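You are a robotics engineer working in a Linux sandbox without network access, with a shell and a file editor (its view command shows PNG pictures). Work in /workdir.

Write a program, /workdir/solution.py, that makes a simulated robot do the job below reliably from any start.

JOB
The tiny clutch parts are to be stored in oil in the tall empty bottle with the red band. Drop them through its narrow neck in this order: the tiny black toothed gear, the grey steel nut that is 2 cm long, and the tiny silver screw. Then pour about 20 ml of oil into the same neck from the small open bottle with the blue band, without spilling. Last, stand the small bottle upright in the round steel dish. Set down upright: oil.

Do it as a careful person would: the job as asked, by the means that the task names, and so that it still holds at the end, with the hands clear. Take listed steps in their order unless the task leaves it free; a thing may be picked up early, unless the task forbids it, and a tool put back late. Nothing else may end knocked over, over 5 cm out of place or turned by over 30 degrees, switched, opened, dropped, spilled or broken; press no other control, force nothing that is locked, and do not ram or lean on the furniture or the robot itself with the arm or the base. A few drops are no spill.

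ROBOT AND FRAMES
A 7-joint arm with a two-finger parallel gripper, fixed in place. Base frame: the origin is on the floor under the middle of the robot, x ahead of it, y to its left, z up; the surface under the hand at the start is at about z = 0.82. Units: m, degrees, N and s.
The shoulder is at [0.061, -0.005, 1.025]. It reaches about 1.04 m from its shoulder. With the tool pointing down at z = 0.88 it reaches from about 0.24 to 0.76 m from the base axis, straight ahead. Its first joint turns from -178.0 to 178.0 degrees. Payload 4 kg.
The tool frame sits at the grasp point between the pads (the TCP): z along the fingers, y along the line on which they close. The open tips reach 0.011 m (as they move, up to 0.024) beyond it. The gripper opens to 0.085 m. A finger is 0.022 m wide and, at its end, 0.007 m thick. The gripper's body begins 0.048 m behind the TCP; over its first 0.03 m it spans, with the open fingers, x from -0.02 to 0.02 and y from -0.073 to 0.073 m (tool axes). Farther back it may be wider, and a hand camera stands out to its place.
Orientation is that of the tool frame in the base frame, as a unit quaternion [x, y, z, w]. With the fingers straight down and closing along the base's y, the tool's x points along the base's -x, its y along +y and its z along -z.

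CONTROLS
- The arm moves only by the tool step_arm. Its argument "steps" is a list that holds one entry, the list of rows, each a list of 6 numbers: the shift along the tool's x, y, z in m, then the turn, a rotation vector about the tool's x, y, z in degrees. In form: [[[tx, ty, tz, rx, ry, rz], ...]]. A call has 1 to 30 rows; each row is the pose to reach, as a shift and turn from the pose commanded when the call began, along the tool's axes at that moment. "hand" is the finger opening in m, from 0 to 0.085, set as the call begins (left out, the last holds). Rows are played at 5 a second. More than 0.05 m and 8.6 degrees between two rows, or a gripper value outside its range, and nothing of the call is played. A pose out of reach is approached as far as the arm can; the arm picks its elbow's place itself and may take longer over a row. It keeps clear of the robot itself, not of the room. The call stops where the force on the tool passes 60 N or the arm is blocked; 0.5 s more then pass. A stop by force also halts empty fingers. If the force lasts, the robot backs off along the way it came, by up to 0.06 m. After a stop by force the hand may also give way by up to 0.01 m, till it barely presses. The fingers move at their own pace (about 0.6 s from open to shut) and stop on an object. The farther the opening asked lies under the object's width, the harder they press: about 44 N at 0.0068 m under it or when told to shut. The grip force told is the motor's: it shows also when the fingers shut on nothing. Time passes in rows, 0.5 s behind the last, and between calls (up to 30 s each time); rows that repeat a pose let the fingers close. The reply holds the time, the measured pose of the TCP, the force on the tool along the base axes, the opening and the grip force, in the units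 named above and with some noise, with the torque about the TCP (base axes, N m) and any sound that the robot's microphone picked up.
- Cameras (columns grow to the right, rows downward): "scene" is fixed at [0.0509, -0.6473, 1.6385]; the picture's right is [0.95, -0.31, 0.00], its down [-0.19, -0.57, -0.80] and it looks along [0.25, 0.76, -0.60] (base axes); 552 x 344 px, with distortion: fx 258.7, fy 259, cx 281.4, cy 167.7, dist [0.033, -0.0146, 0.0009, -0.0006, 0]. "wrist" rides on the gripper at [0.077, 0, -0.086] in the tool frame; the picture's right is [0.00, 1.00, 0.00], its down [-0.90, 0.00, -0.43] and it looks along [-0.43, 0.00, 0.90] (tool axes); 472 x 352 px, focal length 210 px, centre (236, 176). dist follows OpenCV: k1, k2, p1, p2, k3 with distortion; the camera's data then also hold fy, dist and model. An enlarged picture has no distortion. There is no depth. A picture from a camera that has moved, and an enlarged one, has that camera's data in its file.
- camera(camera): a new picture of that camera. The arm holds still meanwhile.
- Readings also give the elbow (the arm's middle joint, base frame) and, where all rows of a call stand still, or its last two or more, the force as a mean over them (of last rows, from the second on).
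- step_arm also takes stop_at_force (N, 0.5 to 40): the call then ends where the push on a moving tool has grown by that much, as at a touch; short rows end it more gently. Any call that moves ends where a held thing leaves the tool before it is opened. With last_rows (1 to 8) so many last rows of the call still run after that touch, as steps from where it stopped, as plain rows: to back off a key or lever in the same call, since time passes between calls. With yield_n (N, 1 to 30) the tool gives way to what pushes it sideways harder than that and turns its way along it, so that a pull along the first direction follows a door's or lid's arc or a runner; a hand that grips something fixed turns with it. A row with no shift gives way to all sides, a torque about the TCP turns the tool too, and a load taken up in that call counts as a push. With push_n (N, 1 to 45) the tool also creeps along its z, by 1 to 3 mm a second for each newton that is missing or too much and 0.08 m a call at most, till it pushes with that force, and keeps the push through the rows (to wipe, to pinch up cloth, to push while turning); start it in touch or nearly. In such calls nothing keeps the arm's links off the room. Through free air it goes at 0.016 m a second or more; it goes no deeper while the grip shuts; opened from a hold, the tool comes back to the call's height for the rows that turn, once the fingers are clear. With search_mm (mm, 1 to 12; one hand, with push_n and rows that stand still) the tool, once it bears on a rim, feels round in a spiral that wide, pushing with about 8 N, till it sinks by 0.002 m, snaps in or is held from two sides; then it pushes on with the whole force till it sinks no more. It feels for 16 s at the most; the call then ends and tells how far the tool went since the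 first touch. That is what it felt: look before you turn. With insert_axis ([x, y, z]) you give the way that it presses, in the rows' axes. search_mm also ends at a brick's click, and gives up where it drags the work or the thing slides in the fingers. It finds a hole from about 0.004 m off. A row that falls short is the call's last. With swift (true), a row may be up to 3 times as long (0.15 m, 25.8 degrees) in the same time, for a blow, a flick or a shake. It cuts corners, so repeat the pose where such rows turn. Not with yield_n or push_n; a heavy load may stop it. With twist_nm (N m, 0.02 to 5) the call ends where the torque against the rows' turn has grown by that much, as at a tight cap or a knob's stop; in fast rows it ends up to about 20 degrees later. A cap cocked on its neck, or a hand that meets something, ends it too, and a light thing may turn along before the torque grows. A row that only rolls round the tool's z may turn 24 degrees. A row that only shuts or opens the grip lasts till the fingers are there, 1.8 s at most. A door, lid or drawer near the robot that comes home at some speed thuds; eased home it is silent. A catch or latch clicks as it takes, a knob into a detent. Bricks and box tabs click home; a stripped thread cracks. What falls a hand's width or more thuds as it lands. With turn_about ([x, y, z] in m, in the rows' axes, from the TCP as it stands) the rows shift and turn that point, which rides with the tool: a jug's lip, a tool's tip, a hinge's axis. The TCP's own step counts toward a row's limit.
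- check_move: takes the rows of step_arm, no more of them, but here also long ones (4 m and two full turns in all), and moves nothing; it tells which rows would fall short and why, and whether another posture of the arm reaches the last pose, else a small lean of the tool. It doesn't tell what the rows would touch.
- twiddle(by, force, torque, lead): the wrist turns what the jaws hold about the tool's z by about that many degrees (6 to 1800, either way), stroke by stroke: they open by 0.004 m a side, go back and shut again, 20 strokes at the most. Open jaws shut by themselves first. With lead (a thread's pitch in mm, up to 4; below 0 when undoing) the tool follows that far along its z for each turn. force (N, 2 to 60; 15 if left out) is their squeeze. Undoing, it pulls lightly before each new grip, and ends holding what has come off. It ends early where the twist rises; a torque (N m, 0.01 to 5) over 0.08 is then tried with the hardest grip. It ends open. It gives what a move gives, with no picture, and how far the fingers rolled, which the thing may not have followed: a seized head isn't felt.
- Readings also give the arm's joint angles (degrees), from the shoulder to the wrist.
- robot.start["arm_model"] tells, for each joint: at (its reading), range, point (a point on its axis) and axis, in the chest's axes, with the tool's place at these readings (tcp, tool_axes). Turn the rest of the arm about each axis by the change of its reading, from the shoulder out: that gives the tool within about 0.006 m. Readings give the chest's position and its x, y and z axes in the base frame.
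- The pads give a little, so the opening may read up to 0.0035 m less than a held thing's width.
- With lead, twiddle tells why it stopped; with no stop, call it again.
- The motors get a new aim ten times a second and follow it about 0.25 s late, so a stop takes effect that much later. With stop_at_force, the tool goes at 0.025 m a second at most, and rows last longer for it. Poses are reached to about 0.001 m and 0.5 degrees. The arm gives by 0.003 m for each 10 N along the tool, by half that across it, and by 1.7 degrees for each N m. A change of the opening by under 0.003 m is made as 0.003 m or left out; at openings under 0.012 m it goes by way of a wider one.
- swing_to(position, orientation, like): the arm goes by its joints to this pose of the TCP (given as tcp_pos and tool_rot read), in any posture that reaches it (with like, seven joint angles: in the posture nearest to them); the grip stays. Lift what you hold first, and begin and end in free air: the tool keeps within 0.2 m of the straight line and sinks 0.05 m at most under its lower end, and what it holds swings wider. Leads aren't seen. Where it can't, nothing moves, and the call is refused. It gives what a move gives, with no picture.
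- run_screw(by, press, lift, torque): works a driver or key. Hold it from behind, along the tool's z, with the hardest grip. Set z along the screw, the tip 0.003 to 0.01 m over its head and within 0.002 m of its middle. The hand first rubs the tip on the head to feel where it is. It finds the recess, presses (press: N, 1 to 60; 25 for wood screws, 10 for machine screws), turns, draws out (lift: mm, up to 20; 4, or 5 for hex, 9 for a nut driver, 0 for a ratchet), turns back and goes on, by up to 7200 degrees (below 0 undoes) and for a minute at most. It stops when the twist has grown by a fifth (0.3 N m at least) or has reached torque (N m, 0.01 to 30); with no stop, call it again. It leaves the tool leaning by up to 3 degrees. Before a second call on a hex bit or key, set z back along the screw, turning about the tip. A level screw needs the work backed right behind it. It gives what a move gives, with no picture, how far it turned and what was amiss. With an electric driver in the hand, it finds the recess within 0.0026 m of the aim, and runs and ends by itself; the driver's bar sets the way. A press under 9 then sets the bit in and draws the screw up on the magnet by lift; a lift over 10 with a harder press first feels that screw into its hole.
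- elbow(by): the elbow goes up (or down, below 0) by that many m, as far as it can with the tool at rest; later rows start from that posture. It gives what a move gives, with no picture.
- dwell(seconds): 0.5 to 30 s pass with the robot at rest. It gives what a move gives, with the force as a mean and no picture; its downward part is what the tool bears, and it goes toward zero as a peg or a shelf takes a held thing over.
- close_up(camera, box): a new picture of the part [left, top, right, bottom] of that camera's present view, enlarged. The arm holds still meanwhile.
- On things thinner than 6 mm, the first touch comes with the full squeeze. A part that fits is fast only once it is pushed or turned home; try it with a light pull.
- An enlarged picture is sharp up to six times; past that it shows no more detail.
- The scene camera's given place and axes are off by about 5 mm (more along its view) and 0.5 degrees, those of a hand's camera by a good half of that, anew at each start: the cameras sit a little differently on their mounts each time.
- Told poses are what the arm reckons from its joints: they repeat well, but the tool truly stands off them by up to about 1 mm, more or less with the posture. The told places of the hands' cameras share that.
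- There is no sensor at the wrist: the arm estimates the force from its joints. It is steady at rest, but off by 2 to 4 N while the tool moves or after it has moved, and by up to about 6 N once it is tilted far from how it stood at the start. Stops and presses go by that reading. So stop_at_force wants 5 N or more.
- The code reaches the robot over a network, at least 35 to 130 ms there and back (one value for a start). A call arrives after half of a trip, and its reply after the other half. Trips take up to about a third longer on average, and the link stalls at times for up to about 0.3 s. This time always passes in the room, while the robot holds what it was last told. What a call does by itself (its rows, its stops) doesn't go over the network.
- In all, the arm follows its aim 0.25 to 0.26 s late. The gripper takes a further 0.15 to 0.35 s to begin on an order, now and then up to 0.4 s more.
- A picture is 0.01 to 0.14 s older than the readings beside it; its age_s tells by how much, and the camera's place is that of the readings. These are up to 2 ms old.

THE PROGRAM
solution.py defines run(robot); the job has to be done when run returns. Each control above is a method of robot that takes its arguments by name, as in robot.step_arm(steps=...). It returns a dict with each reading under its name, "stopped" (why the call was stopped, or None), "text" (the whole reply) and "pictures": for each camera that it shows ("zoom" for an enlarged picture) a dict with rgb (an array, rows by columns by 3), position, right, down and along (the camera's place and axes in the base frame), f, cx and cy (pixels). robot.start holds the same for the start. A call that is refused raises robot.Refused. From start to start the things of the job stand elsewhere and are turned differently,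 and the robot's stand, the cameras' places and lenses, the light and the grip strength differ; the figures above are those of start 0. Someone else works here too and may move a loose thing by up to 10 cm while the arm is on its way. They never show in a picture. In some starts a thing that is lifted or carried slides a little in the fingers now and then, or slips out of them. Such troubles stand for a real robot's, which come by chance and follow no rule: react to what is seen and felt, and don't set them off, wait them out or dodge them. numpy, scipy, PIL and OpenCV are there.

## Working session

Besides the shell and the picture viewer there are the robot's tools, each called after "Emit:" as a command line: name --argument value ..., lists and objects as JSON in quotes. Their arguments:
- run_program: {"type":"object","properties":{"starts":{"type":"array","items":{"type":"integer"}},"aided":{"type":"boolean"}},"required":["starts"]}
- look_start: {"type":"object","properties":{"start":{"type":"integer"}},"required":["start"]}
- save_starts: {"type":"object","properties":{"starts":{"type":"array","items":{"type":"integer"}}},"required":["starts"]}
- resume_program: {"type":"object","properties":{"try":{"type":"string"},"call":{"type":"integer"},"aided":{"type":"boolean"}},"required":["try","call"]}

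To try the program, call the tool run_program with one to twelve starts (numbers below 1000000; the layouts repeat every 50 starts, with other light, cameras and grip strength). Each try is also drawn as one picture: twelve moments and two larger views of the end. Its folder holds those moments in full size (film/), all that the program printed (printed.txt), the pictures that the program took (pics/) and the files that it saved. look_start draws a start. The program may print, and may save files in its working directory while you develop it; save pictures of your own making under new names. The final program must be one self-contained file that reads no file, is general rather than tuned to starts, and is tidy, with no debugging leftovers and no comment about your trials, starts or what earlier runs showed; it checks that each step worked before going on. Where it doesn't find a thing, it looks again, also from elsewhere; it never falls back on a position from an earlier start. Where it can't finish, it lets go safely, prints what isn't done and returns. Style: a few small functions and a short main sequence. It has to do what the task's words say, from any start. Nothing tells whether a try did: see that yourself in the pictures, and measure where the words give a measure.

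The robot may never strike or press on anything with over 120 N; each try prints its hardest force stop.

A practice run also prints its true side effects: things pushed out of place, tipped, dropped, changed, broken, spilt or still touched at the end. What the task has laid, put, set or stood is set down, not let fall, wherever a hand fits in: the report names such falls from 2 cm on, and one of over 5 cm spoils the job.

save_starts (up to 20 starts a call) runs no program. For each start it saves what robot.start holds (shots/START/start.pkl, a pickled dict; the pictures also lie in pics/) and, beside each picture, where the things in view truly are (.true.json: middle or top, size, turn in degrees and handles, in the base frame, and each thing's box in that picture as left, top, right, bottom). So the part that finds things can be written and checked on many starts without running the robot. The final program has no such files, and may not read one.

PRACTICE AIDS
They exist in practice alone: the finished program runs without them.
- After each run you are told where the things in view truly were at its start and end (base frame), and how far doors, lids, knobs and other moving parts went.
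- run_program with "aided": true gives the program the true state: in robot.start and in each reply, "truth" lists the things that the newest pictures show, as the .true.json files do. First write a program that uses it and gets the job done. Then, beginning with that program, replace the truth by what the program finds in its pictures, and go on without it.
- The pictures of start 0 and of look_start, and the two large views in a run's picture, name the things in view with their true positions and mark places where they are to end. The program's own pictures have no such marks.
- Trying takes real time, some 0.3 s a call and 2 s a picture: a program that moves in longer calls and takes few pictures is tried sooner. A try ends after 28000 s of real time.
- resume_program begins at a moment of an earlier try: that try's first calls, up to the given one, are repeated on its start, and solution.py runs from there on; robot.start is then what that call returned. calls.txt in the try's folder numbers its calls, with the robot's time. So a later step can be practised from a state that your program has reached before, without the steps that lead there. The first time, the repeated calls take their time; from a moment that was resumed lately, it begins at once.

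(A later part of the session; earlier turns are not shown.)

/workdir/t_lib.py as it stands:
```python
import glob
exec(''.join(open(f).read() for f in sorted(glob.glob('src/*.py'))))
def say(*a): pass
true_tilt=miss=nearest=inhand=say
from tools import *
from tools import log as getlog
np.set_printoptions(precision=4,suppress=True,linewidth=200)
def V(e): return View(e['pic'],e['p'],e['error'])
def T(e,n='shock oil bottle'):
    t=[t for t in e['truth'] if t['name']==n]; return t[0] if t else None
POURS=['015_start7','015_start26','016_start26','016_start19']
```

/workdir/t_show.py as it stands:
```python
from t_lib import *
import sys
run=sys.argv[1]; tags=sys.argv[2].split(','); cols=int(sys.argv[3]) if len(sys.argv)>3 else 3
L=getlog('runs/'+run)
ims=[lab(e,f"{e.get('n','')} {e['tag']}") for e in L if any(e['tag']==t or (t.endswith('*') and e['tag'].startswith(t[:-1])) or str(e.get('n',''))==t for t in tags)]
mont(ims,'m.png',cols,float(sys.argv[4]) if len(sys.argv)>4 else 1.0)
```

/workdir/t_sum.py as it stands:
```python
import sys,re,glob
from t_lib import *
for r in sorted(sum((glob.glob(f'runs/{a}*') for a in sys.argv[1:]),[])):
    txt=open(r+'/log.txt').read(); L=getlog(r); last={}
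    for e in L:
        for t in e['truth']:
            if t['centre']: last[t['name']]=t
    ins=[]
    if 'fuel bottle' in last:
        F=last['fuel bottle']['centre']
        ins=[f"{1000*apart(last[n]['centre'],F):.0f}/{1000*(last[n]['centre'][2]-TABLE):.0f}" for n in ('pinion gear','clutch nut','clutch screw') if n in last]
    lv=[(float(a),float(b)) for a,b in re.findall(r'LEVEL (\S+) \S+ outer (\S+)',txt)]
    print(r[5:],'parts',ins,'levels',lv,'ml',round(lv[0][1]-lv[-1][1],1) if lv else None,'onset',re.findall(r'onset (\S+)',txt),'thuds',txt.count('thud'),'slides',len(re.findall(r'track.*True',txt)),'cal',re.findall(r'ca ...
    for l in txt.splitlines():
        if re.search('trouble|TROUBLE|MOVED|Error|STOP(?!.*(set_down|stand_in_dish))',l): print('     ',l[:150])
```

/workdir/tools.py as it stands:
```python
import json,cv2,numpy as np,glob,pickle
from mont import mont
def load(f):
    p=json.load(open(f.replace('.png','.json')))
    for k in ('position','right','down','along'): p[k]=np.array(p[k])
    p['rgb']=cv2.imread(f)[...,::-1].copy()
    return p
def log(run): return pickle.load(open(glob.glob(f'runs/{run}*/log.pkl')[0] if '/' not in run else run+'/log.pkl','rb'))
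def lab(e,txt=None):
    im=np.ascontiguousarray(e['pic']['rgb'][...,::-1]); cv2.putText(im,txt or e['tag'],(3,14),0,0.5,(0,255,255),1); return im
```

Emit:
run_program --starts '[2,4,5,9,10,11,12,14,16,17,18,19]' --aided true

```text
start 2: the program ran to its end; ended at 484 s after 397 calls; force stops 0; side effects: none; picture: runs/022_start2/film.png
truly, at the start (base frame, m): fuel bottle middle [0.506, -0.175, 0.904], turned 87.0 degrees; shock oil bottle middle [0.515, 0.304, 0.864], turned 9.0 degrees; steel parts dish middle [0.577, -0.294, 0.832], turned -14.0 degrees
truly, at the end (base frame, m): fuel bottle middle [0.505, -0.175, 0.904], turned 87.0 degrees; clutch nut middle [0.494, -0.162, 0.828], turned 98.0 degrees; shock oil bottle middle [0.577, -0.295, 0.868], turned -49.0 degrees; steel parts dish middle [0.577, -0.294, 0.832], turned -14.0 degrees; nitro engine middle [0.702, -0.087, 0.865], turned -110.0 degrees; bench scale tare button middle [0.694, -0.42, 0.839], slid to -0.0 (shut 0.0, open 0.002); bench scale middle [0.78, -0.365, 0.829], turned -90.0 degrees; shop rag middle [0.663, -0.567, 0.823], its own corners [[0.558, -0.469, 0.823], [0.563, -0.666, 0.823], [0.761, -0.662, 0.824], [0.757, -0.465, 0.823]], 100% lying open; tyre sander switch middle [0.916, -0.325, 0.888], slid to 0.0 (shut 0.0, open 0.012); rear foam wheel middle [0.759, 0.054, 0.85], turned -57.0 degrees
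truly, parts that move: rear belt pulley turns from 0 (shut) to 360 (open) degrees: 1.9 at the start, 1.9 to 1.9 on the way, 1.9 at the end; rear left suspension arm turns from 0 (shut) to 4 (open) degrees: -0 at the start, -0 to -0 on the way, -0 at the end; bench scale tare button slides from 0 (shut) to 2 (open) mm: -0 at the start, -0 to -0 on the way, -0 at the end; front left suspension arm turns from 0 (shut) to 4 (open) degrees: -0 at the start, -0 to -0 on the way, -0 at the end; tank lid turns from 0 (shut) to 85 (open) degrees: -0 at the start, -0 to -0 on the way, -0 at the end; front right suspension arm turns from 0 (shut) to 4 (open) degrees: -0 at the start, -0 to -0 on the way, -0 at the end; tyre sander switch slides from 0 (shut) to 12 (open) mm: 0 at the start, 0 to 0 on the way, 0 at the end; sanding arm turns from 0 (shut) to 18 (open) degrees: -0 at the start, -0 to -0 on the way, -0 at the end

start 4: the program ran to its end; ended at 398 s after 306 calls; force stops 0; side effects: none; picture: runs/022_start4/film.png
truly, at the start (base frame, m): fuel bottle middle [0.379, 0.013, 0.904], turned 22.0 degrees; shock oil bottle middle [0.455, 0.346, 0.864], turned 51.0 degrees; steel parts dish middle [0.601, -0.233, 0.832], turned -113.0 degrees
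truly, at the end (base frame, m): fuel bottle middle [0.379, 0.013, 0.904], turned 22.0 degrees; shock oil bottle middle [0.601, -0.231, 0.868], turned -3.0 degrees; steel parts dish middle [0.601, -0.233, 0.832], turned -113.0 degrees; nitro engine middle [0.752, -0.137, 0.865], turned -110.0 degrees; clutch shoe middle [0.717, 0.046, 0.822], turned -51.0 degrees; thrust ring middle [0.742, 0.034, 0.821], turned -90.0 degrees; cup washer middle [0.733, 0.051, 0.821], turned -90.0 degrees; rear foam wheel middle [0.809, 0.004, 0.85], turned -57.0 degrees; bench scale tare button middle [0.744, -0.47, 0.839], slid to -0.0 (shut 0.0, open 0.002); clutch shoe middle [0.719, 0.072, 0.822], turned -54.0 degrees; bench scale middle [0.83, -0.415, 0.829], turned -90.0 degrees; rear left suspension arm middle [0.833, 0.021, 0.839], turned to -0.0 degrees (shut 0.0, open 4.0); flywheel middle [0.745, 0.096, 0.826], turned -54.0 degrees; rear belt pulley middle [0.817, 0.057, 0.852], turned to 1.9 degrees (shut 0.0, open 360.0)
truly, parts that move: front belt pulley turns from 0 (shut) to 360 (open) degrees: 1.4 at the start, 1.4 to 1.4 on the way, 1.4 at the end; front left suspension arm turns from 0 (shut) to 4 (open) degrees: -0 at the start, -0 to -0 on the way, -0 at the end; rear belt pulley turns from 0 (shut) to 360 (open) degrees: 1.9 at the start, 1.9 to 1.9 on the way, 1.9 at the end; front right suspension arm turns from 0 (shut) to 4 (open) degrees: -0 at the start, -0 to -0 on the way, -0 at the end; front right steering knuckle turns from -18 (shut) to 18 (open) degrees: -0 at the start, -0 to -0 on the way, -0 at the end; bench scale tare button slides from 0 (shut) to 2 (open) mm: -0 at the start, -0 to -0 on the way, -0 at the end; rear left suspension arm turns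 from 0 (shut) to 4 (open) degrees: -0 at the start, -0 to -0 on the way, -0 at the end; tank lid turns from 0 (shut) to 85 (open) degrees: -0 at the start, -0 to -0 on the way, -0 at the end

start 5: the program ran to its end; ended at 317 s after 259 calls; force stops 0; side effects: none; picture: runs/022_start5/film.png
truly, at the start (base frame, m): fuel bottle middle [0.385, -0.138, 0.904], turned -173.0 degrees; shock oil bottle middle [0.439, 0.208, 0.864], turned -44.0 degrees; steel parts dish middle [0.56, -0.159, 0.832], turned -2.0 degrees
truly, at the end (base frame, m): fuel bottle middle [0.385, -0.139, 0.904], turned -173.0 degrees; shock oil bottle middle [0.561, -0.157, 0.868], turned -87.0 degrees; steel parts dish middle [0.56, -0.159, 0.832], turned -2.0 degrees; nitro engine middle [0.702, -0.137, 0.865], turned -110.0 degrees; clutch shoe middle [0.667, 0.046, 0.822], turned -51.0 degrees; thrust ring middle [0.692, 0.034, 0.821], turned -90.0 degrees; cup washer middle [0.683, 0.051, 0.821], turned -90.0 degrees; clutch shoe middle [0.669, 0.072, 0.822], turned -54.0 degrees; rear foam wheel middle [0.759, 0.004, 0.85], turned -57.0 degrees; clutch bell middle [0.722, 0.058, 0.833], turned -90.0 degrees; flywheel middle [0.695, 0.096, 0.826], turned -54.0 degrees; rear belt pulley middle [0.767, 0.057, 0.852], turned to 1.9 degrees (shut 0.0, open 360.0); exhaust coupler middle [0.681, 0.133, 0.833], turned -90.0 degrees; rear left suspension arm middle [0.783, 0.021, 0.839], turned to -0.0 degrees (shut 0.0, open 4.0); exhaust coupler middle [0.667, 0.15, 0.833], turned -90.0 degrees; exhaust coupler middle [0.655, 0.165, 0.833], turned -90.0 degrees
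truly, parts that move: front belt pulley turns from 0 (shut) to 360 (open) degrees: 1.4 at the start, 1.4 to 1.4 on the way, 1.4 at the end; rear belt pulley turns from 0 (shut) to 360 (open) degrees: 1.9 at the start, 1.9 to 1.9 on the way, 1.9 at the end; front left suspension arm turns from 0 (shut) to 4 (open) degrees: -0 at the start, -0 to -0 on the way, -0 at the end; tank lid turns from 0 (shut) to 85 (open) degrees: -0 at the start, -0 to -0 on the way, -0 at the end; front right suspension arm turns from 0 (shut) to 4 (open) degrees: -0 at the start, -0 to -0 on the way, -0 at the end; rear left suspension arm turns from 0 (shut) to 4 (open) degrees: -0 at the start, -0 to -0 on the way, -0 at the end; front left steering knuckle turns from -18 (shut) to 18 (open) degrees: -0 at the start, -0 to -0 on the way, -0 at the end; front left tie rod turns from -20 (shut) to 20 (open) degrees: 0 at the start, 0 to 0 on the way, 0 at the end

start 9: the program ran to its end; ended at 372 s after 283 calls; force stops 0; side effects: none; picture: runs/022_start9/film.png
truly, at the start (base frame, m): fuel bottle middle [0.362, -0.001, 0.904], turned 35.0 degrees; shock oil bottle middle [0.49, 0.172, 0.864], turned -4.0 degrees; steel parts dish middle [0.548, -0.445, 0.832], turned -15.0 degrees; front foam wheel middle [0.616, 0.173, 0.85], turned -57.0 degrees
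truly, at the end (base frame, m): fuel bottle middle [0.362, -0.001, 0.904], turned 34.0 degrees; shock oil bottle middle [0.548, -0.444, 0.868], turned -68.0 degrees; steel parts dish middle [0.548, -0.445, 0.832], turned -15.0 degrees; bench scale tare button middle [0.694, -0.52, 0.839], slid to -0.0 (shut 0.0, open 0.002); nitro engine middle [0.702, -0.187, 0.865], turned -110.0 degrees; bench scale middle [0.78, -0.465, 0.829], turned -90.0 degrees
truly, parts that move: front belt pulley turns from 0 (shut) to 360 (open) degrees: 1.4 at the start, 1.4 to 1.4 on the way, 1.4 at the end; front left suspension arm turns from 0 (shut) to 4 (open) degrees: -0 at the start, -0 to -0 on the way, -0 at the end; tank lid turns from 0 (shut) to 85 (open) degrees: -0 at the start, -0 to -0 on the way, -0 at the end; front right suspension arm turns from 0 (shut) to 4 (open) degrees: -0 at the start, -0 to -0 on the way, -0 at the end; rear belt pulley turns from 0 (shut) to 360 (open) degrees: 1.9 at the start, 1.9 to 1.9 on the way, 1.9 at the end; rear left suspension arm turns from 0 (shut) to 4 (open) degrees: -0 at the start, -0 to -0 on the way, -0 at the end; front left steering knuckle turns from -18 (shut) to 18 (open) degrees: -0 at the start, -0 to -0 on the way, -0 at the end; front left tie rod turns from -20 (shut) to 20 (open) degrees: 0 at the start, 0 to 0 on the way, 0 at the end

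start 10: the program ran to its end; ended at 367 s after 285 calls; force stops 0; side effects: none; picture: runs/022_start10/film.png
truly, at the start (base frame, m): fuel bottle middle [0.401, -0.172, 0.904], turned 14.0 degrees; shock oil bottle middle [0.344, 0.355, 0.864], turned -71.0 degrees; steel parts dish middle [0.58, -0.18, 0.832], turned -90.0 degrees
truly, at the end (base frame, m): fuel bottle middle [0.401, -0.172, 0.904], turned 14.0 degrees; shock oil bottle middle [0.579, -0.18, 0.868], turned -142.0 degrees; steel parts dish middle [0.58, -0.18, 0.832], turned -90.0 degrees; nitro engine middle [0.702, -0.137, 0.865], turned -110.0 degrees; clutch shoe middle [0.667, 0.046, 0.822], turned -51.0 degrees; thrust ring middle [0.692, 0.034, 0.821], turned -90.0 degrees; cup washer middle [0.683, 0.051, 0.821], turned -90.0 degrees; rear foam wheel middle [0.759, 0.004, 0.85], turned -57.0 degrees; clutch shoe middle [0.669, 0.073, 0.822], turned -54.0 degrees; clutch bell middle [0.722, 0.058, 0.833], turned -90.0 degrees; flywheel middle [0.695, 0.097, 0.826], turned -54.0 degrees; rear belt pulley middle [0.767, 0.058, 0.852], turned to 1.9 degrees (shut 0.0, open 360.0); exhaust coupler middle [0.681, 0.133, 0.833], turned -90.0 degrees; exhaust coupler middle [0.655, 0.165, 0.833], turned -90.0 degrees; bench scale tare button middle [0.694, -0.47, 0.839], slid to -0.0 (shut 0.0, open 0.002); bench scale middle [0.78, -0.415, 0.829], turned -90.0 degrees
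truly, parts that move: rear belt pulley turns from 0 (shut) to 360 (open) degrees: 1.9 at the start, 1.9 to 1.9 on the way, 1.9 at the end; front belt pulley turns from 0 (shut) to 360 (open) degrees: 1.4 at the start, 1.4 to 1.4 on the way, 1.4 at the end; rear left suspension arm turns from 0 (shut) to 4 (open) degrees: -0 at the start, -0 to -0 on the way, -0 at the end; tank lid turns from 0 (shut) to 85 (open) degrees: -0 at the start, -0 to -0 on the way, -0 at the end; front left suspension arm turns from 0 (shut) to 4 (open) degrees: -0 at the start, -0 to -0 on the way, -0 at the end; bench scale tare button slides from 0 (shut) to 2 (open) mm: -0 at the start, -0 to -0 on the way, -0 at the end; front left steering knuckle turns from -18 (shut) to 18 (open) degrees: -0 at the start, -0 to -0 on the way, -0 at the end; front left tie rod turns from -20 (shut) to 20 (open) degrees: 0 at the start, 0 to 0 on the way, 0 at the end

start 11: the program ran to its end; ended at 353 s after 282 calls; force stops 0; side effects: none; picture: runs/022_start11/film.png
truly, at the start (base frame, m): fuel bottle middle [0.488, -0.168, 0.904], turned 96.0 degrees; shock oil bottle middle [0.403, 0.164, 0.864], turned 30.0 degrees; steel parts dish middle [0.519, -0.348, 0.832], turned -153.0 degrees; front foam wheel middle [0.566, 0.173, 0.85], turned -57.0 degrees; exhaust coupler middle [0.605, 0.115, 0.833], turned -90.0 degrees; front belt pulley middle [0.621, 0.137, 0.842], turned to 1.4 degrees (shut 0.0, open 360.0); front left suspension arm middle [0.602, 0.189, 0.841], turned to -0.0 degrees (shut 0.0, open 4.0); exhaust coupler middle [0.617, 0.1, 0.833], turned -90.0 degrees
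truly, at the end (base frame, m): fuel bottle middle [0.488, -0.168, 0.904], turned 96.0 degrees; shock oil bottle middle [0.519, -0.347, 0.868], turned 78.0 degrees; steel parts dish middle [0.519, -0.348, 0.832], turned -153.0 degrees; nitro engine middle [0.652, -0.187, 0.865], turned -110.0 degrees; bench scale middle [0.73, -0.465, 0.829], turned -90.0 degrees; clutch shoe middle [0.617, -0.004, 0.822], turned -51.0 degrees; rear foam wheel middle [0.709, -0.046, 0.85], turned -57.0 degrees; thrust ring middle [0.642, -0.016, 0.821], turned -90.0 degrees; clutch shoe middle [0.619, 0.022, 0.822], turned -54.0 degrees; clutch bell middle [0.672, 0.008, 0.833], turned -90.0 degrees; rear left suspension arm middle [0.733, -0.029, 0.839], turned to -0.0 degrees (shut 0.0, open 4.0)
truly, parts that move: front belt pulley turns from 0 (shut) to 360 (open) degrees: 1.4 at the start, 1.4 to 1.4 on the way, 1.4 at the end; front left suspension arm turns from 0 (shut) to 4 (open) degrees: -0 at the start, -0 to -0 on the way, -0 at the end; rear belt pulley turns from 0 (shut) to 360 (open) degrees: 1.9 at the start, 1.9 to 1.9 on the way, 1.9 at the end; rear left suspension arm turns from 0 (shut) to 4 (open) degrees: -0 at the start, -0 to -0 on the way, -0 at the end; bench scale tare button slides from 0 (shut) to 2 (open) mm: -0 at the start, -0 to -0 on the way, -0 at the end; tank lid turns from 0 (shut) to 85 (open) degrees: -0 at the start, -0 to -0 on the way, -0 at the end; front right suspension arm turns from 0 (shut) to 4 (open) degrees: -0 at the start, -0 to -0 on the way, -0 at the end; brake lever turns from 0 (shut) to 25 (open) degrees: -0 at the start, -0 to -0 on the way, -0 at the end

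start 12: the program ran to its end; ended at 348 s after 267 calls; force stops 0; side effects: none; picture: runs/022_start12/film.png
truly, at the start (base frame, m): fuel bottle middle [0.352, 0.08, 0.904], turned -107.0 degrees; shock oil bottle middle [0.412, 0.254, 0.864], turned 12.0 degrees; steel parts dish middle [0.569, -0.237, 0.832], turned 176.0 degrees
truly, at the end (base frame, m): fuel bottle middle [0.352, 0.08, 0.904], turned -107.0 degrees; shock oil bottle middle [0.569, -0.236, 0.868], turned -48.0 degrees; steel parts dish middle [0.569, -0.237, 0.832], turned 176.0 degrees; nitro engine middle [0.702, -0.137, 0.865], turned -110.0 degrees; clutch shoe middle [0.667, 0.046, 0.822], turned -51.0 degrees; thrust ring middle [0.692, 0.034, 0.821], turned -90.0 degrees; rear foam wheel middle [0.759, 0.004, 0.85], turned -57.0 degrees; cup washer middle [0.683, 0.051, 0.821], turned -90.0 degrees; clutch shoe middle [0.669, 0.072, 0.822], turned -54.0 degrees; clutch bell middle [0.722, 0.058, 0.833], turned -90.0 degrees; bench scale middle [0.78, -0.415, 0.829], turned -90.0 degrees; rear left suspension arm middle [0.783, 0.021, 0.839], turned to -0.0 degrees (shut 0.0, open 4.0); rear belt pulley middle [0.767, 0.057, 0.852], turned to 1.9 degrees (shut 0.0, open 360.0); flywheel middle [0.695, 0.096, 0.826], turned -54.0 degrees; exhaust coupler middle [0.681, 0.133, 0.833], turned -90.0 degrees; exhaust coupler middle [0.667, 0.15, 0.833], turned -90.0 degrees
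truly, parts that move: front belt pulley turns from 0 (shut) to 360 (open) degrees: 1.4 at the start, 1.4 to 1.4 on the way, 1.4 at the end; front left suspension arm turns from 0 (shut) to 4 (open) degrees: -0 at the start, -0 to -0 on the way, -0 at the end; rear belt pulley turns from 0 (shut) to 360 (open) degrees: 1.9 at the start, 1.9 to 1.9 on the way, 1.9 at the end; rear left suspension arm turns from 0 (shut) to 4 (open) degrees: -0 at the start, -0 to -0 on the way, -0 at the end; brake lever turns from 0 (shut) to 25 (open) degrees: -0 at the start, -0 to -0 on the way, -0 at the end; front right suspension arm turns from 0 (shut) to 4 (open) degrees: -0 at the start, -0 to -0 on the way, -0 at the end; tank lid turns from 0 (shut) to 85 (open) degrees: -0 at the start, -0 to -0 on the way, -0 at the end; front left tie rod turns from -20 (shut) to 20 (open) degrees: 0 at the start, 0 to 0 on the way, 0 at the end

start 14: the program ran to its end; ended at 370 s after 297 calls; force stops 0; side effects: none; picture: runs/022_start14/film.png
truly, at the start (base frame, m): fuel bottle middle [0.298, -0.006, 0.904], turned 25.0 degrees; shock oil bottle middle [0.465, 0.199, 0.864], turned -163.0 degrees; steel parts dish middle [0.503, -0.384, 0.832], turned 71.0 degrees
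truly, at the end (base frame, m): fuel bottle middle [0.298, -0.007, 0.904], turned 25.0 degrees; shock oil bottle middle [0.504, -0.385, 0.868], turned 130.0 degrees; steel parts dish middle [0.503, -0.384, 0.832], turned 71.0 degrees; nitro engine middle [0.652, -0.187, 0.865], turned -110.0 degrees; bench scale tare button middle [0.644, -0.52, 0.839], slid to -0.0 (shut 0.0, open 0.002); bench scale middle [0.73, -0.465, 0.829], turned -90.0 degrees; shop rag middle [0.612, -0.667, 0.823], its own corners [[0.508, -0.569, 0.823], [0.512, -0.766, 0.823], [0.711, -0.762, 0.824], [0.706, -0.565, 0.823]], 100% lying open; clutch shoe middle [0.617, -0.004, 0.822], turned -51.0 degrees; thrust ring middle [0.642, -0.016, 0.821], turned -90.0 degrees
truly, parts that move: front belt pulley turns from 0 (shut) to 360 (open) degrees: 1.4 at the start, 1.4 to 1.4 on the way, 1.4 at the end; front left suspension arm turns from 0 (shut) to 4 (open) degrees: -0 at the start, -0 to -0 on the way, -0 at the end; tank lid turns from 0 (shut) to 85 (open) degrees: -0 at the start, -0 to -0 on the way, -0 at the end; front right suspension arm turns from 0 (shut) to 4 (open) degrees: -0 at the start, -0 to -0 on the way, -0 at the end; rear belt pulley turns from 0 (shut) to 360 (open) degrees: 1.9 at the start, 1.9 to 1.9 on the way, 1.9 at the end; brake lever turns from 0 (shut) to 25 (open) degrees: -0 at the start, -0 to -0 on the way, -0 at the end; rear left suspension arm turns from 0 (shut) to 4 (open) degrees: -0 at the start, -0 to -0 on the way, -0 at the end; front left steering knuckle turns from -18 (shut) to 18 (open) degrees: -0 at the start, -0 to -0 on the way, -0 at the end

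start 16: the program ran to its end; ended at 370 s after 285 calls; force stops 0; side effects: none; picture: runs/022_start16/film.png
truly, at the start (base frame, m): fuel bottle middle [0.374, 0.027, 0.904], turned 27.0 degrees; shock oil bottle middle [0.434, 0.261, 0.864], turned 89.0 degrees; steel parts dish middle [0.55, -0.272, 0.832], turned 55.0 degrees
truly, at the end (base frame, m): fuel bottle middle [0.374, 0.027, 0.904], turned 27.0 degrees; shock oil bottle middle [0.55, -0.272, 0.868], turned 22.0 degrees; steel parts dish middle [0.55, -0.272, 0.832], turned 55.0 degrees; nitro engine middle [0.702, -0.087, 0.865], turned -110.0 degrees; bench scale tare button middle [0.694, -0.42, 0.839], slid to -0.0 (shut 0.0, open 0.002); bench scale middle [0.78, -0.365, 0.829], turned -90.0 degrees; shop rag middle [0.662, -0.567, 0.823], its own corners [[0.558, -0.469, 0.823], [0.563, -0.666, 0.823], [0.761, -0.662, 0.824], [0.756, -0.465, 0.823]], 100% lying open; rear foam wheel middle [0.759, 0.054, 0.85], turned -57.0 degrees
truly, parts that move: front belt pulley turns from 0 (shut) to 360 (open) degrees: 1.4 at the start, 1.4 to 1.4 on the way, 1.4 at the end; front left suspension arm turns from 0 (shut) to 4 (open) degrees: -0 at the start, -0 to -0 on the way, -0 at the end; rear belt pulley turns from 0 (shut) to 360 (open) degrees: 1.9 at the start, 1.9 to 1.9 on the way, 1.9 at the end; rear left suspension arm turns from 0 (shut) to 4 (open) degrees: -0 at the start, -0 to -0 on the way, -0 at the end; brake lever turns from 0 (shut) to 25 (open) degrees: -0 at the start, -0 to -0 on the way, -0 at the end; spur gear turns from 0 (shut) to 360 (open) degrees: 1.9 at the start, 1.9 to 1.9 on the way, 1.9 at the end; rear right suspension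 arm turns from 0 (shut) to 4 (open) degrees: -0 at the start, -0 to -0 on the way, -0 at the end; tank lid turns from 0 (shut) to 85 (open) degrees: -0 at the start, -0 to -0 on the way, -0 at the end

start 17: the program ran to its end; ended at 352 s after 287 calls; force stops 0; side effects: none; picture: runs/022_start17/film.png
truly, at the start (base frame, m): fuel bottle middle [0.499, -0.183, 0.904], turned 166.0 degrees; shock oil bottle middle [0.423, 0.351, 0.864], turned -16.0 degrees; steel parts dish middle [0.568, -0.371, 0.832], turned 113.0 degrees
truly, at the end (base frame, m): fuel bottle middle [0.499, -0.183, 0.904], turned 166.0 degrees; shock oil bottle middle [0.569, -0.369, 0.868], turned -106.0 degrees; steel parts dish middle [0.568, -0.371, 0.832], turned 113.0 degrees; bench scale tare button middle [0.694, -0.47, 0.839], slid to -0.0 (shut 0.0, open 0.002); nitro engine middle [0.702, -0.137, 0.865], turned -110.0 degrees; bench scale middle [0.78, -0.415, 0.829], turned -90.0 degrees; shop rag middle [0.662, -0.617, 0.823], its own corners [[0.558, -0.519, 0.823], [0.563, -0.716, 0.823], [0.761, -0.712, 0.824], [0.756, -0.515, 0.823]], 100% lying open; tyre sander switch middle [0.916, -0.375, 0.888], slid to 0.0 (shut 0.0, open 0.012)
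truly, parts that move: rear belt pulley turns from 0 (shut) to 360 (open) degrees: 1.9 at the start, 1.9 to 1.9 on the way, 1.9 at the end; rear left suspension arm turns from 0 (shut) to 4 (open) degrees: -0 at the start, -0 to -0 on the way, -0 at the end; bench scale tare button slides from 0 (shut) to 2 (open) mm: -0 at the start, -0 to -0 on the way, -0 at the end; front belt pulley turns from 0 (shut) to 360 (open) degrees: 1.4 at the start, 1.4 to 1.4 on the way, 1.4 at the end; tank lid turns from 0 (shut) to 85 (open) degrees: -0 at the start, -0 to -0 on the way, -0 at the end; front left suspension arm turns from 0 (shut) to 4 (open) degrees: -0 at the start, -0 to -0 on the way, -0 at the end; tyre sander switch slides from 0 (shut) to 12 (open) mm: 0 at the start, 0 to 0 on the way, 0 at the end; sanding arm turns from 0 (shut) to 18 (open) degrees: -0 at the start, -0 to -0 on the way, -0 at the end

start 18: the program ran to its end; ended at 338 s after 280 calls; force stops 0; side effects: none; picture: runs/022_start18/film.png
truly, at the start (base frame, m): fuel bottle middle [0.436, -0.22, 0.904], turned 96.0 degrees; shock oil bottle middle [0.446, 0.184, 0.864], turned 118.0 degrees; steel parts dish middle [0.548, -0.158, 0.832], turned -85.0 degrees; front foam wheel middle [0.616, 0.223, 0.85], turned -57.0 degrees
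truly, at the end (base frame, m): fuel bottle middle [0.435, -0.222, 0.904], turned 96.0 degrees; shock oil bottle middle [0.548, -0.156, 0.868], turned 70.0 degrees; steel parts dish middle [0.548, -0.158, 0.832], turned -85.0 degrees; nitro engine middle [0.702, -0.137, 0.865], turned -110.0 degrees; clutch shoe middle [0.667, 0.046, 0.822], turned -51.0 degrees; cup washer middle [0.683, 0.051, 0.821], turned -90.0 degrees; clutch shoe middle [0.669, 0.072, 0.822], turned -54.0 degrees; rear foam wheel middle [0.759, 0.004, 0.85], turned -57.0 degrees; clutch bell middle [0.722, 0.058, 0.833], turned -90.0 degrees; flywheel middle [0.695, 0.096, 0.826], turned -54.0 degrees; front foam wheel middle [0.616, 0.223, 0.85], turned -57.0 degrees
truly, parts that move: rear belt pulley turns from 0 (shut) to 360 (open) degrees: 1.9 at the start, 1.9 to 1.9 on the way, 1.9 at the end; rear left suspension arm turns from 0 (shut) to 4 (open) degrees: -0 at the start, -0 to -0 on the way, -0 at the end; front left suspension arm turns from 0 (shut) to 4 (open) degrees: -0 at the start, -0 to -0 on the way, -0 at the end; front belt pulley turns from 0 (shut) to 360 (open) degrees: 1.4 at the start, 1.4 to 1.4 on the way, 1.4 at the end; tank lid turns from 0 (shut) to 85 (open) degrees: -0 at the start, -0 to -0 on the way, -0 at the end; brake lever turns from 0 (shut) to 25 (open) degrees: -0 at the start, -0 to -0 on the way, -0 at the end; front left steering knuckle turns from -18 (shut) to 18 (open) degrees: -0 at the start, -0 to -0 on the way, -0 at the end; front left tie rod turns from -20 (shut) to 20 (open) degrees: 0 at the start, 0 to 0 on the way, 0 at the end

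start 19: the program ran to its end; ended at 379 s after 282 calls; force stops 0; side effects: none; picture: runs/022_start19/film.png
truly, at the start (base frame, m): fuel bottle middle [0.325, -0.114, 0.904], turned -145.0 degrees; shock oil bottle middle [0.445, 0.24, 0.864], turned 162.0 degrees; steel parts dish middle [0.528, -0.27, 0.832], turned -21.0 degrees; front foam wheel middle [0.566, 0.223, 0.85], turned -57.0 degrees; front left suspension arm middle [0.602, 0.239, 0.841], turned to -0.0 degrees (shut 0.0, open 4.0); front belt pulley middle [0.621, 0.187, 0.842], turned to 1.4 degrees (shut 0.0, open 360.0); exhaust coupler middle [0.605, 0.165, 0.833], turned -90.0 degrees; exhaust coupler middle [0.617, 0.15, 0.833], turned -90.0 degrees; battery box lid middle [0.668, 0.16, 0.86], turned -57.0 degrees; exhaust coupler middle [0.631, 0.133, 0.833], turned -90.0 degrees; tank lid middle [0.701, 0.195, 0.877], turned to -0.0 degrees (shut 0.0, open 85.0); clutch shoe middle [0.619, 0.072, 0.822], turned -54.0 degrees; model car middle [0.691, 0.178, 0.88], turned -57.0 degrees; fuel tank middle [0.7, 0.183, 0.861], turned -57.0 degrees; clutch shoe middle [0.617, 0.046, 0.822], turned -51.0 degrees; flywheel middle [0.645, 0.096, 0.826], turned -54.0 degrees
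truly, at the end (base frame, m): fuel bottle middle [0.325, -0.115, 0.904], turned -145.0 degrees; shock oil bottle middle [0.53, -0.27, 0.868], turned 101.0 degrees; steel parts dish middle [0.528, -0.27, 0.832], turned -21.0 degrees; nitro engine middle [0.652, -0.137, 0.865], turned -110.0 degrees; clutch shoe middle [0.617, 0.046, 0.822], turned -51.0 degrees; bench scale middle [0.73, -0.415, 0.829], turned -90.0 degrees; thrust ring middle [0.642, 0.034, 0.821], turned -90.0 degrees; cup washer middle [0.633, 0.051, 0.821], turned -90.0 degrees; clutch shoe middle [0.619, 0.072, 0.822], turned -54.0 degrees; flywheel middle [0.645, 0.096, 0.826], turned -54.0 degrees
truly, parts that move: front left suspension arm turns from 0 (shut) to 4 (open) degrees: -0 at the start, -0 to -0 on the way, -0 at the end; front belt pulley turns from 0 (shut) to 360 (open) degrees: 1.4 at the start, 1.4 to 1.4 on the way, 1.4 at the end; tank lid turns from 0 (shut) to 85 (open) degrees: -0 at the start, -0 to -0 on the way, -0 at the end; rear belt pulley turns from 0 (shut) to 360 (open) degrees: 1.9 at the start, 1.9 to 1.9 on the way, 1.9 at the end; brake lever turns from 0 (shut) to 25 (open) degrees: -0 at the start, -0 to -0 on the way, -0 at the end; rear left suspension arm turns from 0 (shut) to 4 (open) degrees: -0 at the start, -0 to -0 on the way, -0 at the end; front right suspension arm turns from 0 (shut) to 4 (open) degrees: -0 at the start, -0 to -0 on the way, -0 at the end; front left steering knuckle turns from -18 (shut) to 18 (open) degrees: -0 at the start, -0 to -0 on the way, -0 at the end
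```

```bash
cd /workdir; python t_sum.py 022; grep "track.*True" runs/022*/log.txt | cut -c6-140
```

```text
022_start10 parts ['1/8', '23/14', '12/6'] levels [(42.5, 42.5), (24.25, 24.25)] ml 18.2 onset ['81'] thuds 3 slides 0 cal ['0.09288 6'] end 285 366.6
022_start11 parts ['0/8', '1/23', '11/6'] levels [(47.0, 47.0), (26.5, 26.5)] ml 20.5 onset ['80'] thuds 3 slides 0 cal ['0.1341 6'] end 282 353.3
022_start12 parts ['11/8', '1/14', '18/6'] levels [(45.5, 45.5), (26.0, 26.0)] ml 19.5 onset ['80'] thuds 3 slides 0 cal ['0.106 6'] end 267 347.6
022_start14 parts ['4/8', '21/8', '14/6'] levels [(50.5, 50.5), (29.25, 29.25)] ml 21.2 onset ['78'] thuds 3 slides 1 cal ['0.1229 6'] end 297 370.3
        trouble the gear was not caught
        MOVED 65 pinion gear [0.604, 0.039, 0.824] [0.552, 0.086, 0.824]
        MOVED 137 pinion gear [0.298, -0.006, 0.828] [0.297, -0.009, 0.828]
        MOVED 168 pinion gear [0.297, -0.009, 0.828] [0.302, -0.009, 0.828]
022_start16 parts ['1/8', '11/14', '15/6'] levels [(53.0, 53.0), (31.0, 31.0)] ml 22.0 onset ['77'] thuds 3 slides 1 cal ['0.1517 6'] end 285 370
        STOP 136 play<pick<store_part<attempt stopped in row 12: the force on the tool changed by as much as was ask [0.5805, 0.1665, 0.8443]
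022_start17 parts ['1/8', '17/8', '24/6'] levels [(40.0, 40.0), (21.75, 21.75)] ml 18.2 onset ['83'] thuds 3 slides 0 cal ['0.1278 6'] end 287 351.9
022_start18 parts ['2/8', '22/8', '8/6'] levels [(42.5, 42.5), (25.0, 25.0)] ml 17.5 onset ['82'] thuds 3 slides 0 cal ['0.1165 6'] end 280 337.4
        MOVED 106 pinion gear [0.437, -0.22, 0.828] [0.436, -0.223, 0.828]
022_start19 parts ['2/8', '14/14', '25/6'] levels [(50.0, 50.0), (32.0, 32.0)] ml 18.0 onset ['77'] thuds 3 slides 0 cal ['0.1132 6'] end 282 378.9
        STOP 130 play<travel<drop<store_part stopped in row 2: the held thing left the tool; the commanded pose is  [0.5103, 0.0678, 1.0515]
        trouble what the fingers held slipped out
        MOVED 132 clutch screw [0.53, 0.116, 0.822] [0.541, 0.017, 0.822]
022_start2 parts ['6/8', '17/8', '16/8'] levels [(43.5, 43.5), (43.75, 43.75), (26.25, 26.25)] ml 17.2 onset ['82'] thuds 3 slides 6 cal ['0.1774 6'] end 397 484.4
        MOVED 127 pinion gear [0.507, -0.175, 0.828] [0.511, -0.175, 0.828]
      TROUBLE the oil bottle does not stay in the hand as it was taken
        STOP 261 play<let_go<attempt stopped in row 5: the force on the tool changed by as much as was aske [0.5139, 0.3028, 0.8577]
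022_start4 parts ['1/8', '0/23', '17/6'] levels [(51.0, 51.0), (32.0, 32.0)] ml 19.0 onset ['77'] thuds 4 slides 3 cal ['0.1444 6'] end 306 398
        STOP 152 play<travel<drop<store_part stopped in row 8: the held thing left the tool; the commanded pose is  [0.4805, 0.0457, 1.0573]
        trouble what the fingers held slipped out
        MOVED 154 clutch screw [0.63, 0.116, 0.822] [0.506, 0.056, 0.822]
022_start5 parts ['2/8', '21/8', '0/17'] levels [(52.25, 52.25), (35.75, 35.75)] ml 16.5 onset ['76'] thuds 3 slides 1 cal ['0.152 6'] end 259 317.2
022_start9 parts ['4/8', '14/8', '4/16'] levels [(49.0, 49.0), (30.0, 30.0)] ml 19.0 onset ['78'] thuds 3 slides 0 cal ['0.139 6'] end 283 371.9
        STOP 128 play<pick<store_part<attempt stopped in row 3: the held thing left the tool; the commanded pose is  [0.5795, 0.0669, 0.8638]
        trouble what the fingers held slipped out
022_start14/log.txt:  track 2.5 [ 27.2667   0.1729 -24.4908] 40 40 True tilt 0.2132 0
022_start16/log.txt:  track 2.5 [ 28.1223  -0.1482 -22.0021] 37.5 37.5 True tilt 64.66 64
022_start2/log.txt:  track 2.5 [ 24.2303   0.1647 -22.8308] 35 35 True tilt 4.852 6
022_start2/log.txt:  track 2.5 [ 23.3083   0.1469 -21.1017] 30.5 30.5 True tilt 90.46 87
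022_start2/log.txt:  track 2.5 [ 24.1588   0.1709 -22.389 ] 34 34 True tilt 83.64 84
022_start2/log.txt:  track 2.5 [ 22.9272   0.1731 -20.8683] 32 32 True tilt 89.81 88
022_start2/log.txt:  track 2.5 [ 23.9808   0.1551 -22.0991] 33.5 33.5 True tilt 86.15 85
022_start2/log.txt:  track 2.5 [ 24.5227   0.1308 -24.8225] 34 34 True tilt -0.5739 0
022_start4/log.txt:  track 2.5 [ 29.3763   0.0508 -22.5001] 37.5 37.5 True tilt 2.643 3
022_start4/log.txt:  track 2.5 [ 30.1773   0.0595 -20.9171] 35.5 35.5 True tilt 1.947 5
022_start4/log.txt:  track 2.5 [ 30.4693   0.0581 -19.11  ] 27.5 27.5 True tilt 8.385 7
022_start5/log.txt:  track 2.5 [ 24.6609   0.0095 -26.9609] 40 40 True tilt -0.3504 0
```

```bash
cd /workdir && sed -n '/STEP pour/,$p' runs/022_start2/log.txt | cut -c1-150 | awk '/blue/{printf " b%s",$2; next} {printf "\n%s",$0}' | head -120
```

```text
STEP pour the oil 253.8
  sight oil bottle 1 [1.0078] 90 [-0.1 -0.5] 0.9
  side 0.1487 55
  sight oil bottle 1 [1.0074 0.3584] 90 [-1.1 -0.7] -0.5
  gripped bottle 0.0368 26
  track 2.5 [ 27.6736   0.1573 -22.8394] 40 40 False tilt -0.1219 0
  track 2.5 [ 27.6362   0.1519 -22.7999] 40 40 False tilt -0.04938 0
  sight tall bottle 1 [0.799] 62 [-0.8 -0. ] 1.1
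  track 2.5 [ 27.2815   0.191  -22.8845] 39.5 40 False tilt 0.04825 0
  track 2.5 [ 27.2498   0.1934 -22.8535] 40 40 False tilt -0.1361 0
LEVEL 43.5 0.02472 outer 43.5
  track 2.5 [ 27.3222   0.1936 -22.9207] 40 40 False tilt -0.1361 0
  track 2.5 [ 27.3789   0.1942 -22.9918] 39 40 False tilt 0.09012 0
  track 2.5 [ 27.1792   0.2018 -22.8125] 39.5 40 False tilt 20.02 20
  sight tall bottle 1 [0.8675] 67 [-0.5  0.2] -0.7
  track 2.5 [ 27.1662   0.2037 -22.7915] 40 40 False tilt 39.81 40
  sight tall bottle 1 [0.8626] 87 [-0.3  0.1] -0.5
  track 2.5 [ 27.1221   0.2036 -22.7373] 40 40 False tilt 52.26 52
  sight tall bottle 1 [0.814] 83 [-0.2  0.2] -0.4
  track 2.5 [ 26.9833   0.2214 -22.5715] 40 40 False tilt 61.89 62 b0.2163
  track 2.5 [ 26.9594   0.22   -22.5472] 40 40 False tilt 62.86 63 b0.2129
  track 2.5 [ 26.9877   0.2215 -22.5614] 40 40 False tilt 63.93 64 b0.2136
  track 2.5 [ 26.977    0.2291 -22.538 ] 40 40 False tilt 65 65 b0.2067
  track 2.5 [ 26.9998   0.2265 -22.5498] 40 40 False tilt 65.98 66 b0.2046
  track 2.5 [ 27.0257   0.2286 -22.563 ] 40 40 False tilt 67.14 67 b0.1997
  track 2.5 [ 27.0135   0.2284 -22.5353] 40 40 False tilt 68.3 68 b0.2023
  track 2.5 [ 26.9927   0.2233 -22.516 ] 40 40 False tilt 68.63 69 b0.2025
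  track 2.5 [ 26.9823   0.2254 -22.4999] 40 40 False tilt 70.09 70 b0.1925
  track 2.5 [ 26.975    0.2322 -22.4989] 39.5 40 False tilt 71.17 71 b0.1829
  track 2.5 [ 26.9675   0.2304 -22.4762] 39.5 40 False tilt 71.94 72 b0.1783
  track 2.5 [ 27.0093   0.2338 -22.5112] 40 40 False tilt 73.03 73 b0.1603
  track 2.5 [ 26.9665   0.2316 -22.4788] 40 40 False tilt 74.02 74 b0.1481
  track 2.5 [ 26.9286   0.2331 -22.4434] 39 40 False tilt 74.77 75 b0.1457
  track 2.5 [ 27.0572   0.2439 -22.5202] 39.5 40 False tilt 76.2 76 b0.1402
  track 2.5 [ 27.0477   0.2413 -22.5082] 39 40 False tilt 76.97 77 b0.1388
  track 2.5 [ 27.0942   0.236  -22.5417] 39.5 40 False tilt 78.01 78 b0.1321
  track 2.5 [ 27.3433   0.2318 -22.4866] 39 40 False tilt 78.72 79 b0.127
  track 2.5 [ 27.2516   0.2447 -22.3581] 38 40 False tilt 80.38 80 b0.1212
  track 2.5 [ 27.3149   0.2542 -22.4443] 38.5 40 False tilt 80.84 81 b0.1126
  track 2.5 [ 27.2193   0.2548 -22.2755] 40 40 False tilt 82.22 82 b-0.3253
  onset 82 94.56
  track 2.5 [ 27.2593   0.2641 -22.3463] 40 40 False tilt 82.91 83
  track 2.5 [ 26.9854   0.2221 -21.9178] 39.5 40 False tilt 83.97 84
  track 2.5 [ 27.0651   0.2366 -21.9712] 39.5 40 False tilt 84.98 85
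  track 1.4 None None 40 None tilt 85.9 86
TROUBLE the oil bottle does not stay in the hand as it was taken
  STOP 261 play<let_go<attempt stopped in row 5: the force on the tool changed by as much as was aske [0.5139, 0.3028, 0.8577]
  sight oil bottle 1 [1.0078] 90 [-0.2 -0.3] 0.9
  side 0.1443 55
  sight oil bottle 1 [1.0077 0.3508] 90 [-1.3 -0.3] -0.4
  gripped bottle 0.0365 25.9
  track 2.5 [ 27.5025  -0.0882 -22.7274] 40 40 False tilt 0.06072 0
  track 2.5 [ 27.5584  -0.08   -22.7913] 39.5 40 False tilt -0.2347 1
  sight tall bottle 1 [0.7917] 63 [-0.8 -0. ] 1.3
  track 2.5 [ 24.2303   0.1647 -22.8308] 35 35 True tilt 4.852 6
  track 2.5 [ 24.2937   0.1484 -22.8903] 35 35 False tilt 0.1309 1
LEVEL 43.75 0.01848 outer 43.75
  track 2.5 [ 24.3124   0.15   -22.9068] 35 35 False tilt 0.1309 1
  track 2.5 [ 24.4096   0.1433 -23.0512] 35 35 False tilt 0.1587 1
  track 2.5 [ 24.2404   0.155  -22.8697] 35 35 False tilt 19.8 21
  sight tall bottle 1 [0.8677] 62 [-0.1  0.2] -0.4
  track 2.5 [ 24.0726   0.1498 -22.7075] 35 35 False tilt 40.26 41
  sight tall bottle 1 [0.8958] 88 [-0.2  0.2] -0.4
  track 2.5 [ 24.0764   0.1476 -22.707 ] 35 35 False tilt 51.79 53
  sight tall bottle 1 [0.802] 86 [-0.1  0.2] -0.5
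  track 2.5 [ 23.9618   0.1509 -22.5753] 34 35 False tilt 61.78 63
  track 2.5 [ 23.9522   0.1562 -22.5641] 34 35 False tilt 63.26 64
  track 2.5 [ 23.9654   0.1548 -22.581 ] 34 35 False tilt 63.69 65
  track 2.5 [ 23.9518   0.1598 -22.5644] 34.5 35 False tilt 65.05 66
  track 2.5 [ 23.9647   0.1559 -22.5658] 34 35 False tilt 66.21 67
  track 2.5 [ 23.9762   0.1542 -22.5725] 34 35 False tilt 66.82 68
  track 2.5 [ 23.9764   0.1528 -22.5606] 34 35 False tilt 68.32 69
  track 2.5 [ 23.9646   0.1556 -22.5539] 33.5 35 False tilt 68.72 69
  track 2.5 [ 23.9851   0.1556 -22.5511] 33.5 35 False tilt 70.11 71
  track 2.5 [ 24.005    0.1593 -22.5722] 34 35 False tilt 70.76 72
  track 2.5 [ 24.0142   0.1601 -22.5722] 34 35 False tilt 72.26 73
  track 2.5 [ 23.9862   0.1531 -22.539 ] 33.5 35 False tilt 72.79 74
  track 2.5 [ 23.9664   0.1518 -22.5131] 35.5 35 False tilt 74.29 75
  track 2.5 [ 23.9824   0.1631 -22.5091] 33.5 35 False tilt 74.6 75
  track 2.5 [ 23.9629   0.163  -22.4938] 33.5 35 False tilt 76.54 77
  track 2.5 [ 23.9161   0.1628 -22.4654] 33.5 35 False tilt 76.34 77
  track 2.5 [ 23.9095   0.1721 -22.412 ] 35 35 False tilt 78.63 79
  track 2.5 [ 23.9169   0.1613 -22.4388] 35 35 False tilt 78.47 79
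  track 2.5 [ 24.2958   0.1747 -22.6036] 34.5 35 False tilt 80.44 81
  track 2.5 [ 24.3107   0.1661 -22.6048] 34.5 35 False tilt 80.9 82
  track 2.5 [ 24.2059   0.1758 -22.425 ] 34 35 False tilt 82.1 83
  track 2.5 [ 24.199    0.1698 -22.3943] 34 35 False tilt 82.83 84
  track 2.5 [ 23.9163   0.1672 -21.965 ] 33.5 35 False tilt 84.19 85
  track 2.5 [ 23.7456   0.163  -21.7348] 33 35 False tilt 84.84 86
  track 2.5 [ 23.3083   0.1469 -21.1017] 30.5 30.5 True tilt 90.46 87
  track 2.5 [ 24.1588   0.1709 -22.389 ] 34 34 True tilt 83.64 84
  track 2.5 [ 22.9272   0.1731 -20.8683] 32 32 True tilt 89.81 88
  track 2.5 [ 23.1023   0.1486 -20.9017] 33 32 False tilt 89.01 87
  track 2.5 [ 23.1205   0.0085 -21.0738] 32.5 32 False tilt 90.18 88
  track 2.5 [ 22.8771   0.1424 -20.6708] 28.5 32 False tilt 91.02 89
  track 2.5 [ 22.678    0.1771 -20.6469] 28.5 32 False tilt 92.06 90
  track 2.5 [ 22.9448   0.0358 -20.8571] 32 32 False tilt 92.75 90
  track 2.5 [ 22.807    0.176  -20.7814] 33 32 False tilt 94.25 92
  track 2.5 [ 22.6254   0.1666 -20.6187] 28.5 32 False tilt 94.25 92
  track 2.5 [ 22.7381   0.167  -20.65  ] 28 32 False tilt 94.74 92
  track 2.5 [ 22.7126   0.1724 -20.6446] 28 32 False tilt 94.72 92
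  track 2.5 [ 22.7211   0.1716 -20.6834] 28.5 32 False tilt 94.34 92
  track 2.5 [ 22.4574   0.1579 -20.3025] 28 32 False tilt 94.57 92
  track 2.5 [ 23.9808   0.1551 -22.0991] 33.5 33.5 True tilt 86.15 85
  track 2.5 [ 23.2055  -0.0201 -21.2662] 33 33.5 False tilt 88.08 87 b0.08881
  track 2.5 [ 24.3492   0.1558 -22.9526] 35 33.5 False tilt -0.3257 1
  track 2.5 [ 24.336    0.161  -22.9046] 35 33.5 False tilt -0.09175 1
LEVEL 26.25 0.04173 outer 26.25
STEP stand the oil bottle in the dish 458.2
  sight dish 1 [0.6759] 0 [-1.2  0.2] 0
  side 0.03768 55
  track 2.5 [ 24.5227   0.1308 -24.8225] 34 34 True tilt -0.5739 0
  side 0.03714 55
  track 2.5 [ 24.3728   0.1324 -24.6967] 34 34 False tilt -0.1607 0
  side 0.03714 55
  STOP 390 play<stand_in_dish<attempt stopped in row 7: the force on the tool changed by as much as was aske [0.5828, -0.2904, 0.8609]
  set [ 0.8117  0.3526 -0.5911] stopped in row 7: the force on the tool changed by as much as was asked; the commanded pose now lies on the row's line
  sight oil bottle 1 [1.0077] 90 [-1.3  0.5] 1.8
  sight dish 1 [0.9761] 0 [-1.2  0.2] 0
```

```bash
cd /workdir && python - <<'E'
from t_lib import *
L=getlog('runs/022_start2')
print([(e['n'],e['tag'][:10],T(e)['tilt']) for e in L if T(e) and T(e)['tilt']>80])
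E
python t_show.py 022_start2 "240,250,252,253,345,351,355,367" 4 0.85
```

```text
[(244, 'track<dose', 81), (246, 'track<dose', 82), (248, 'track<dose', 83), (250, 'track<dose', 84), (252, 'track<dose', 85), (254, 'track<dose', 86), (255, 'track<dose', 86), (335, 'track<dose', 81), (337, 'track<dose', 82), (339, 'track<dose', 83), (341, 'track<dose', 84), (343, 'track<dose', 85), (345, 'track<dose', 86), (347, 'track<dose', 87), (349, 'track<dose', 84), (351, 'track<dose', 88), (353, 'track<dose', 87), (355, 'track<dose', 88), (357, 'track<dose', 89), (359, 'track<dose', 90), (361, 'track<dose', 90), (363, 'track<dose', 92), (365, 'track<dose', 92), (367, 'track<dose', 92), (369, 'track<dose', 92), (371, 'track<dose', 92), (373, 'track<dose', 92), (375, 'track<dose', 85), (377, 'track<dose', 87)]
```

```bash
cd /workdir && python t_show.py 022_start2 "244,246,252,254,255,347,357,367" 4 0.85
```

```text
(no output)
```

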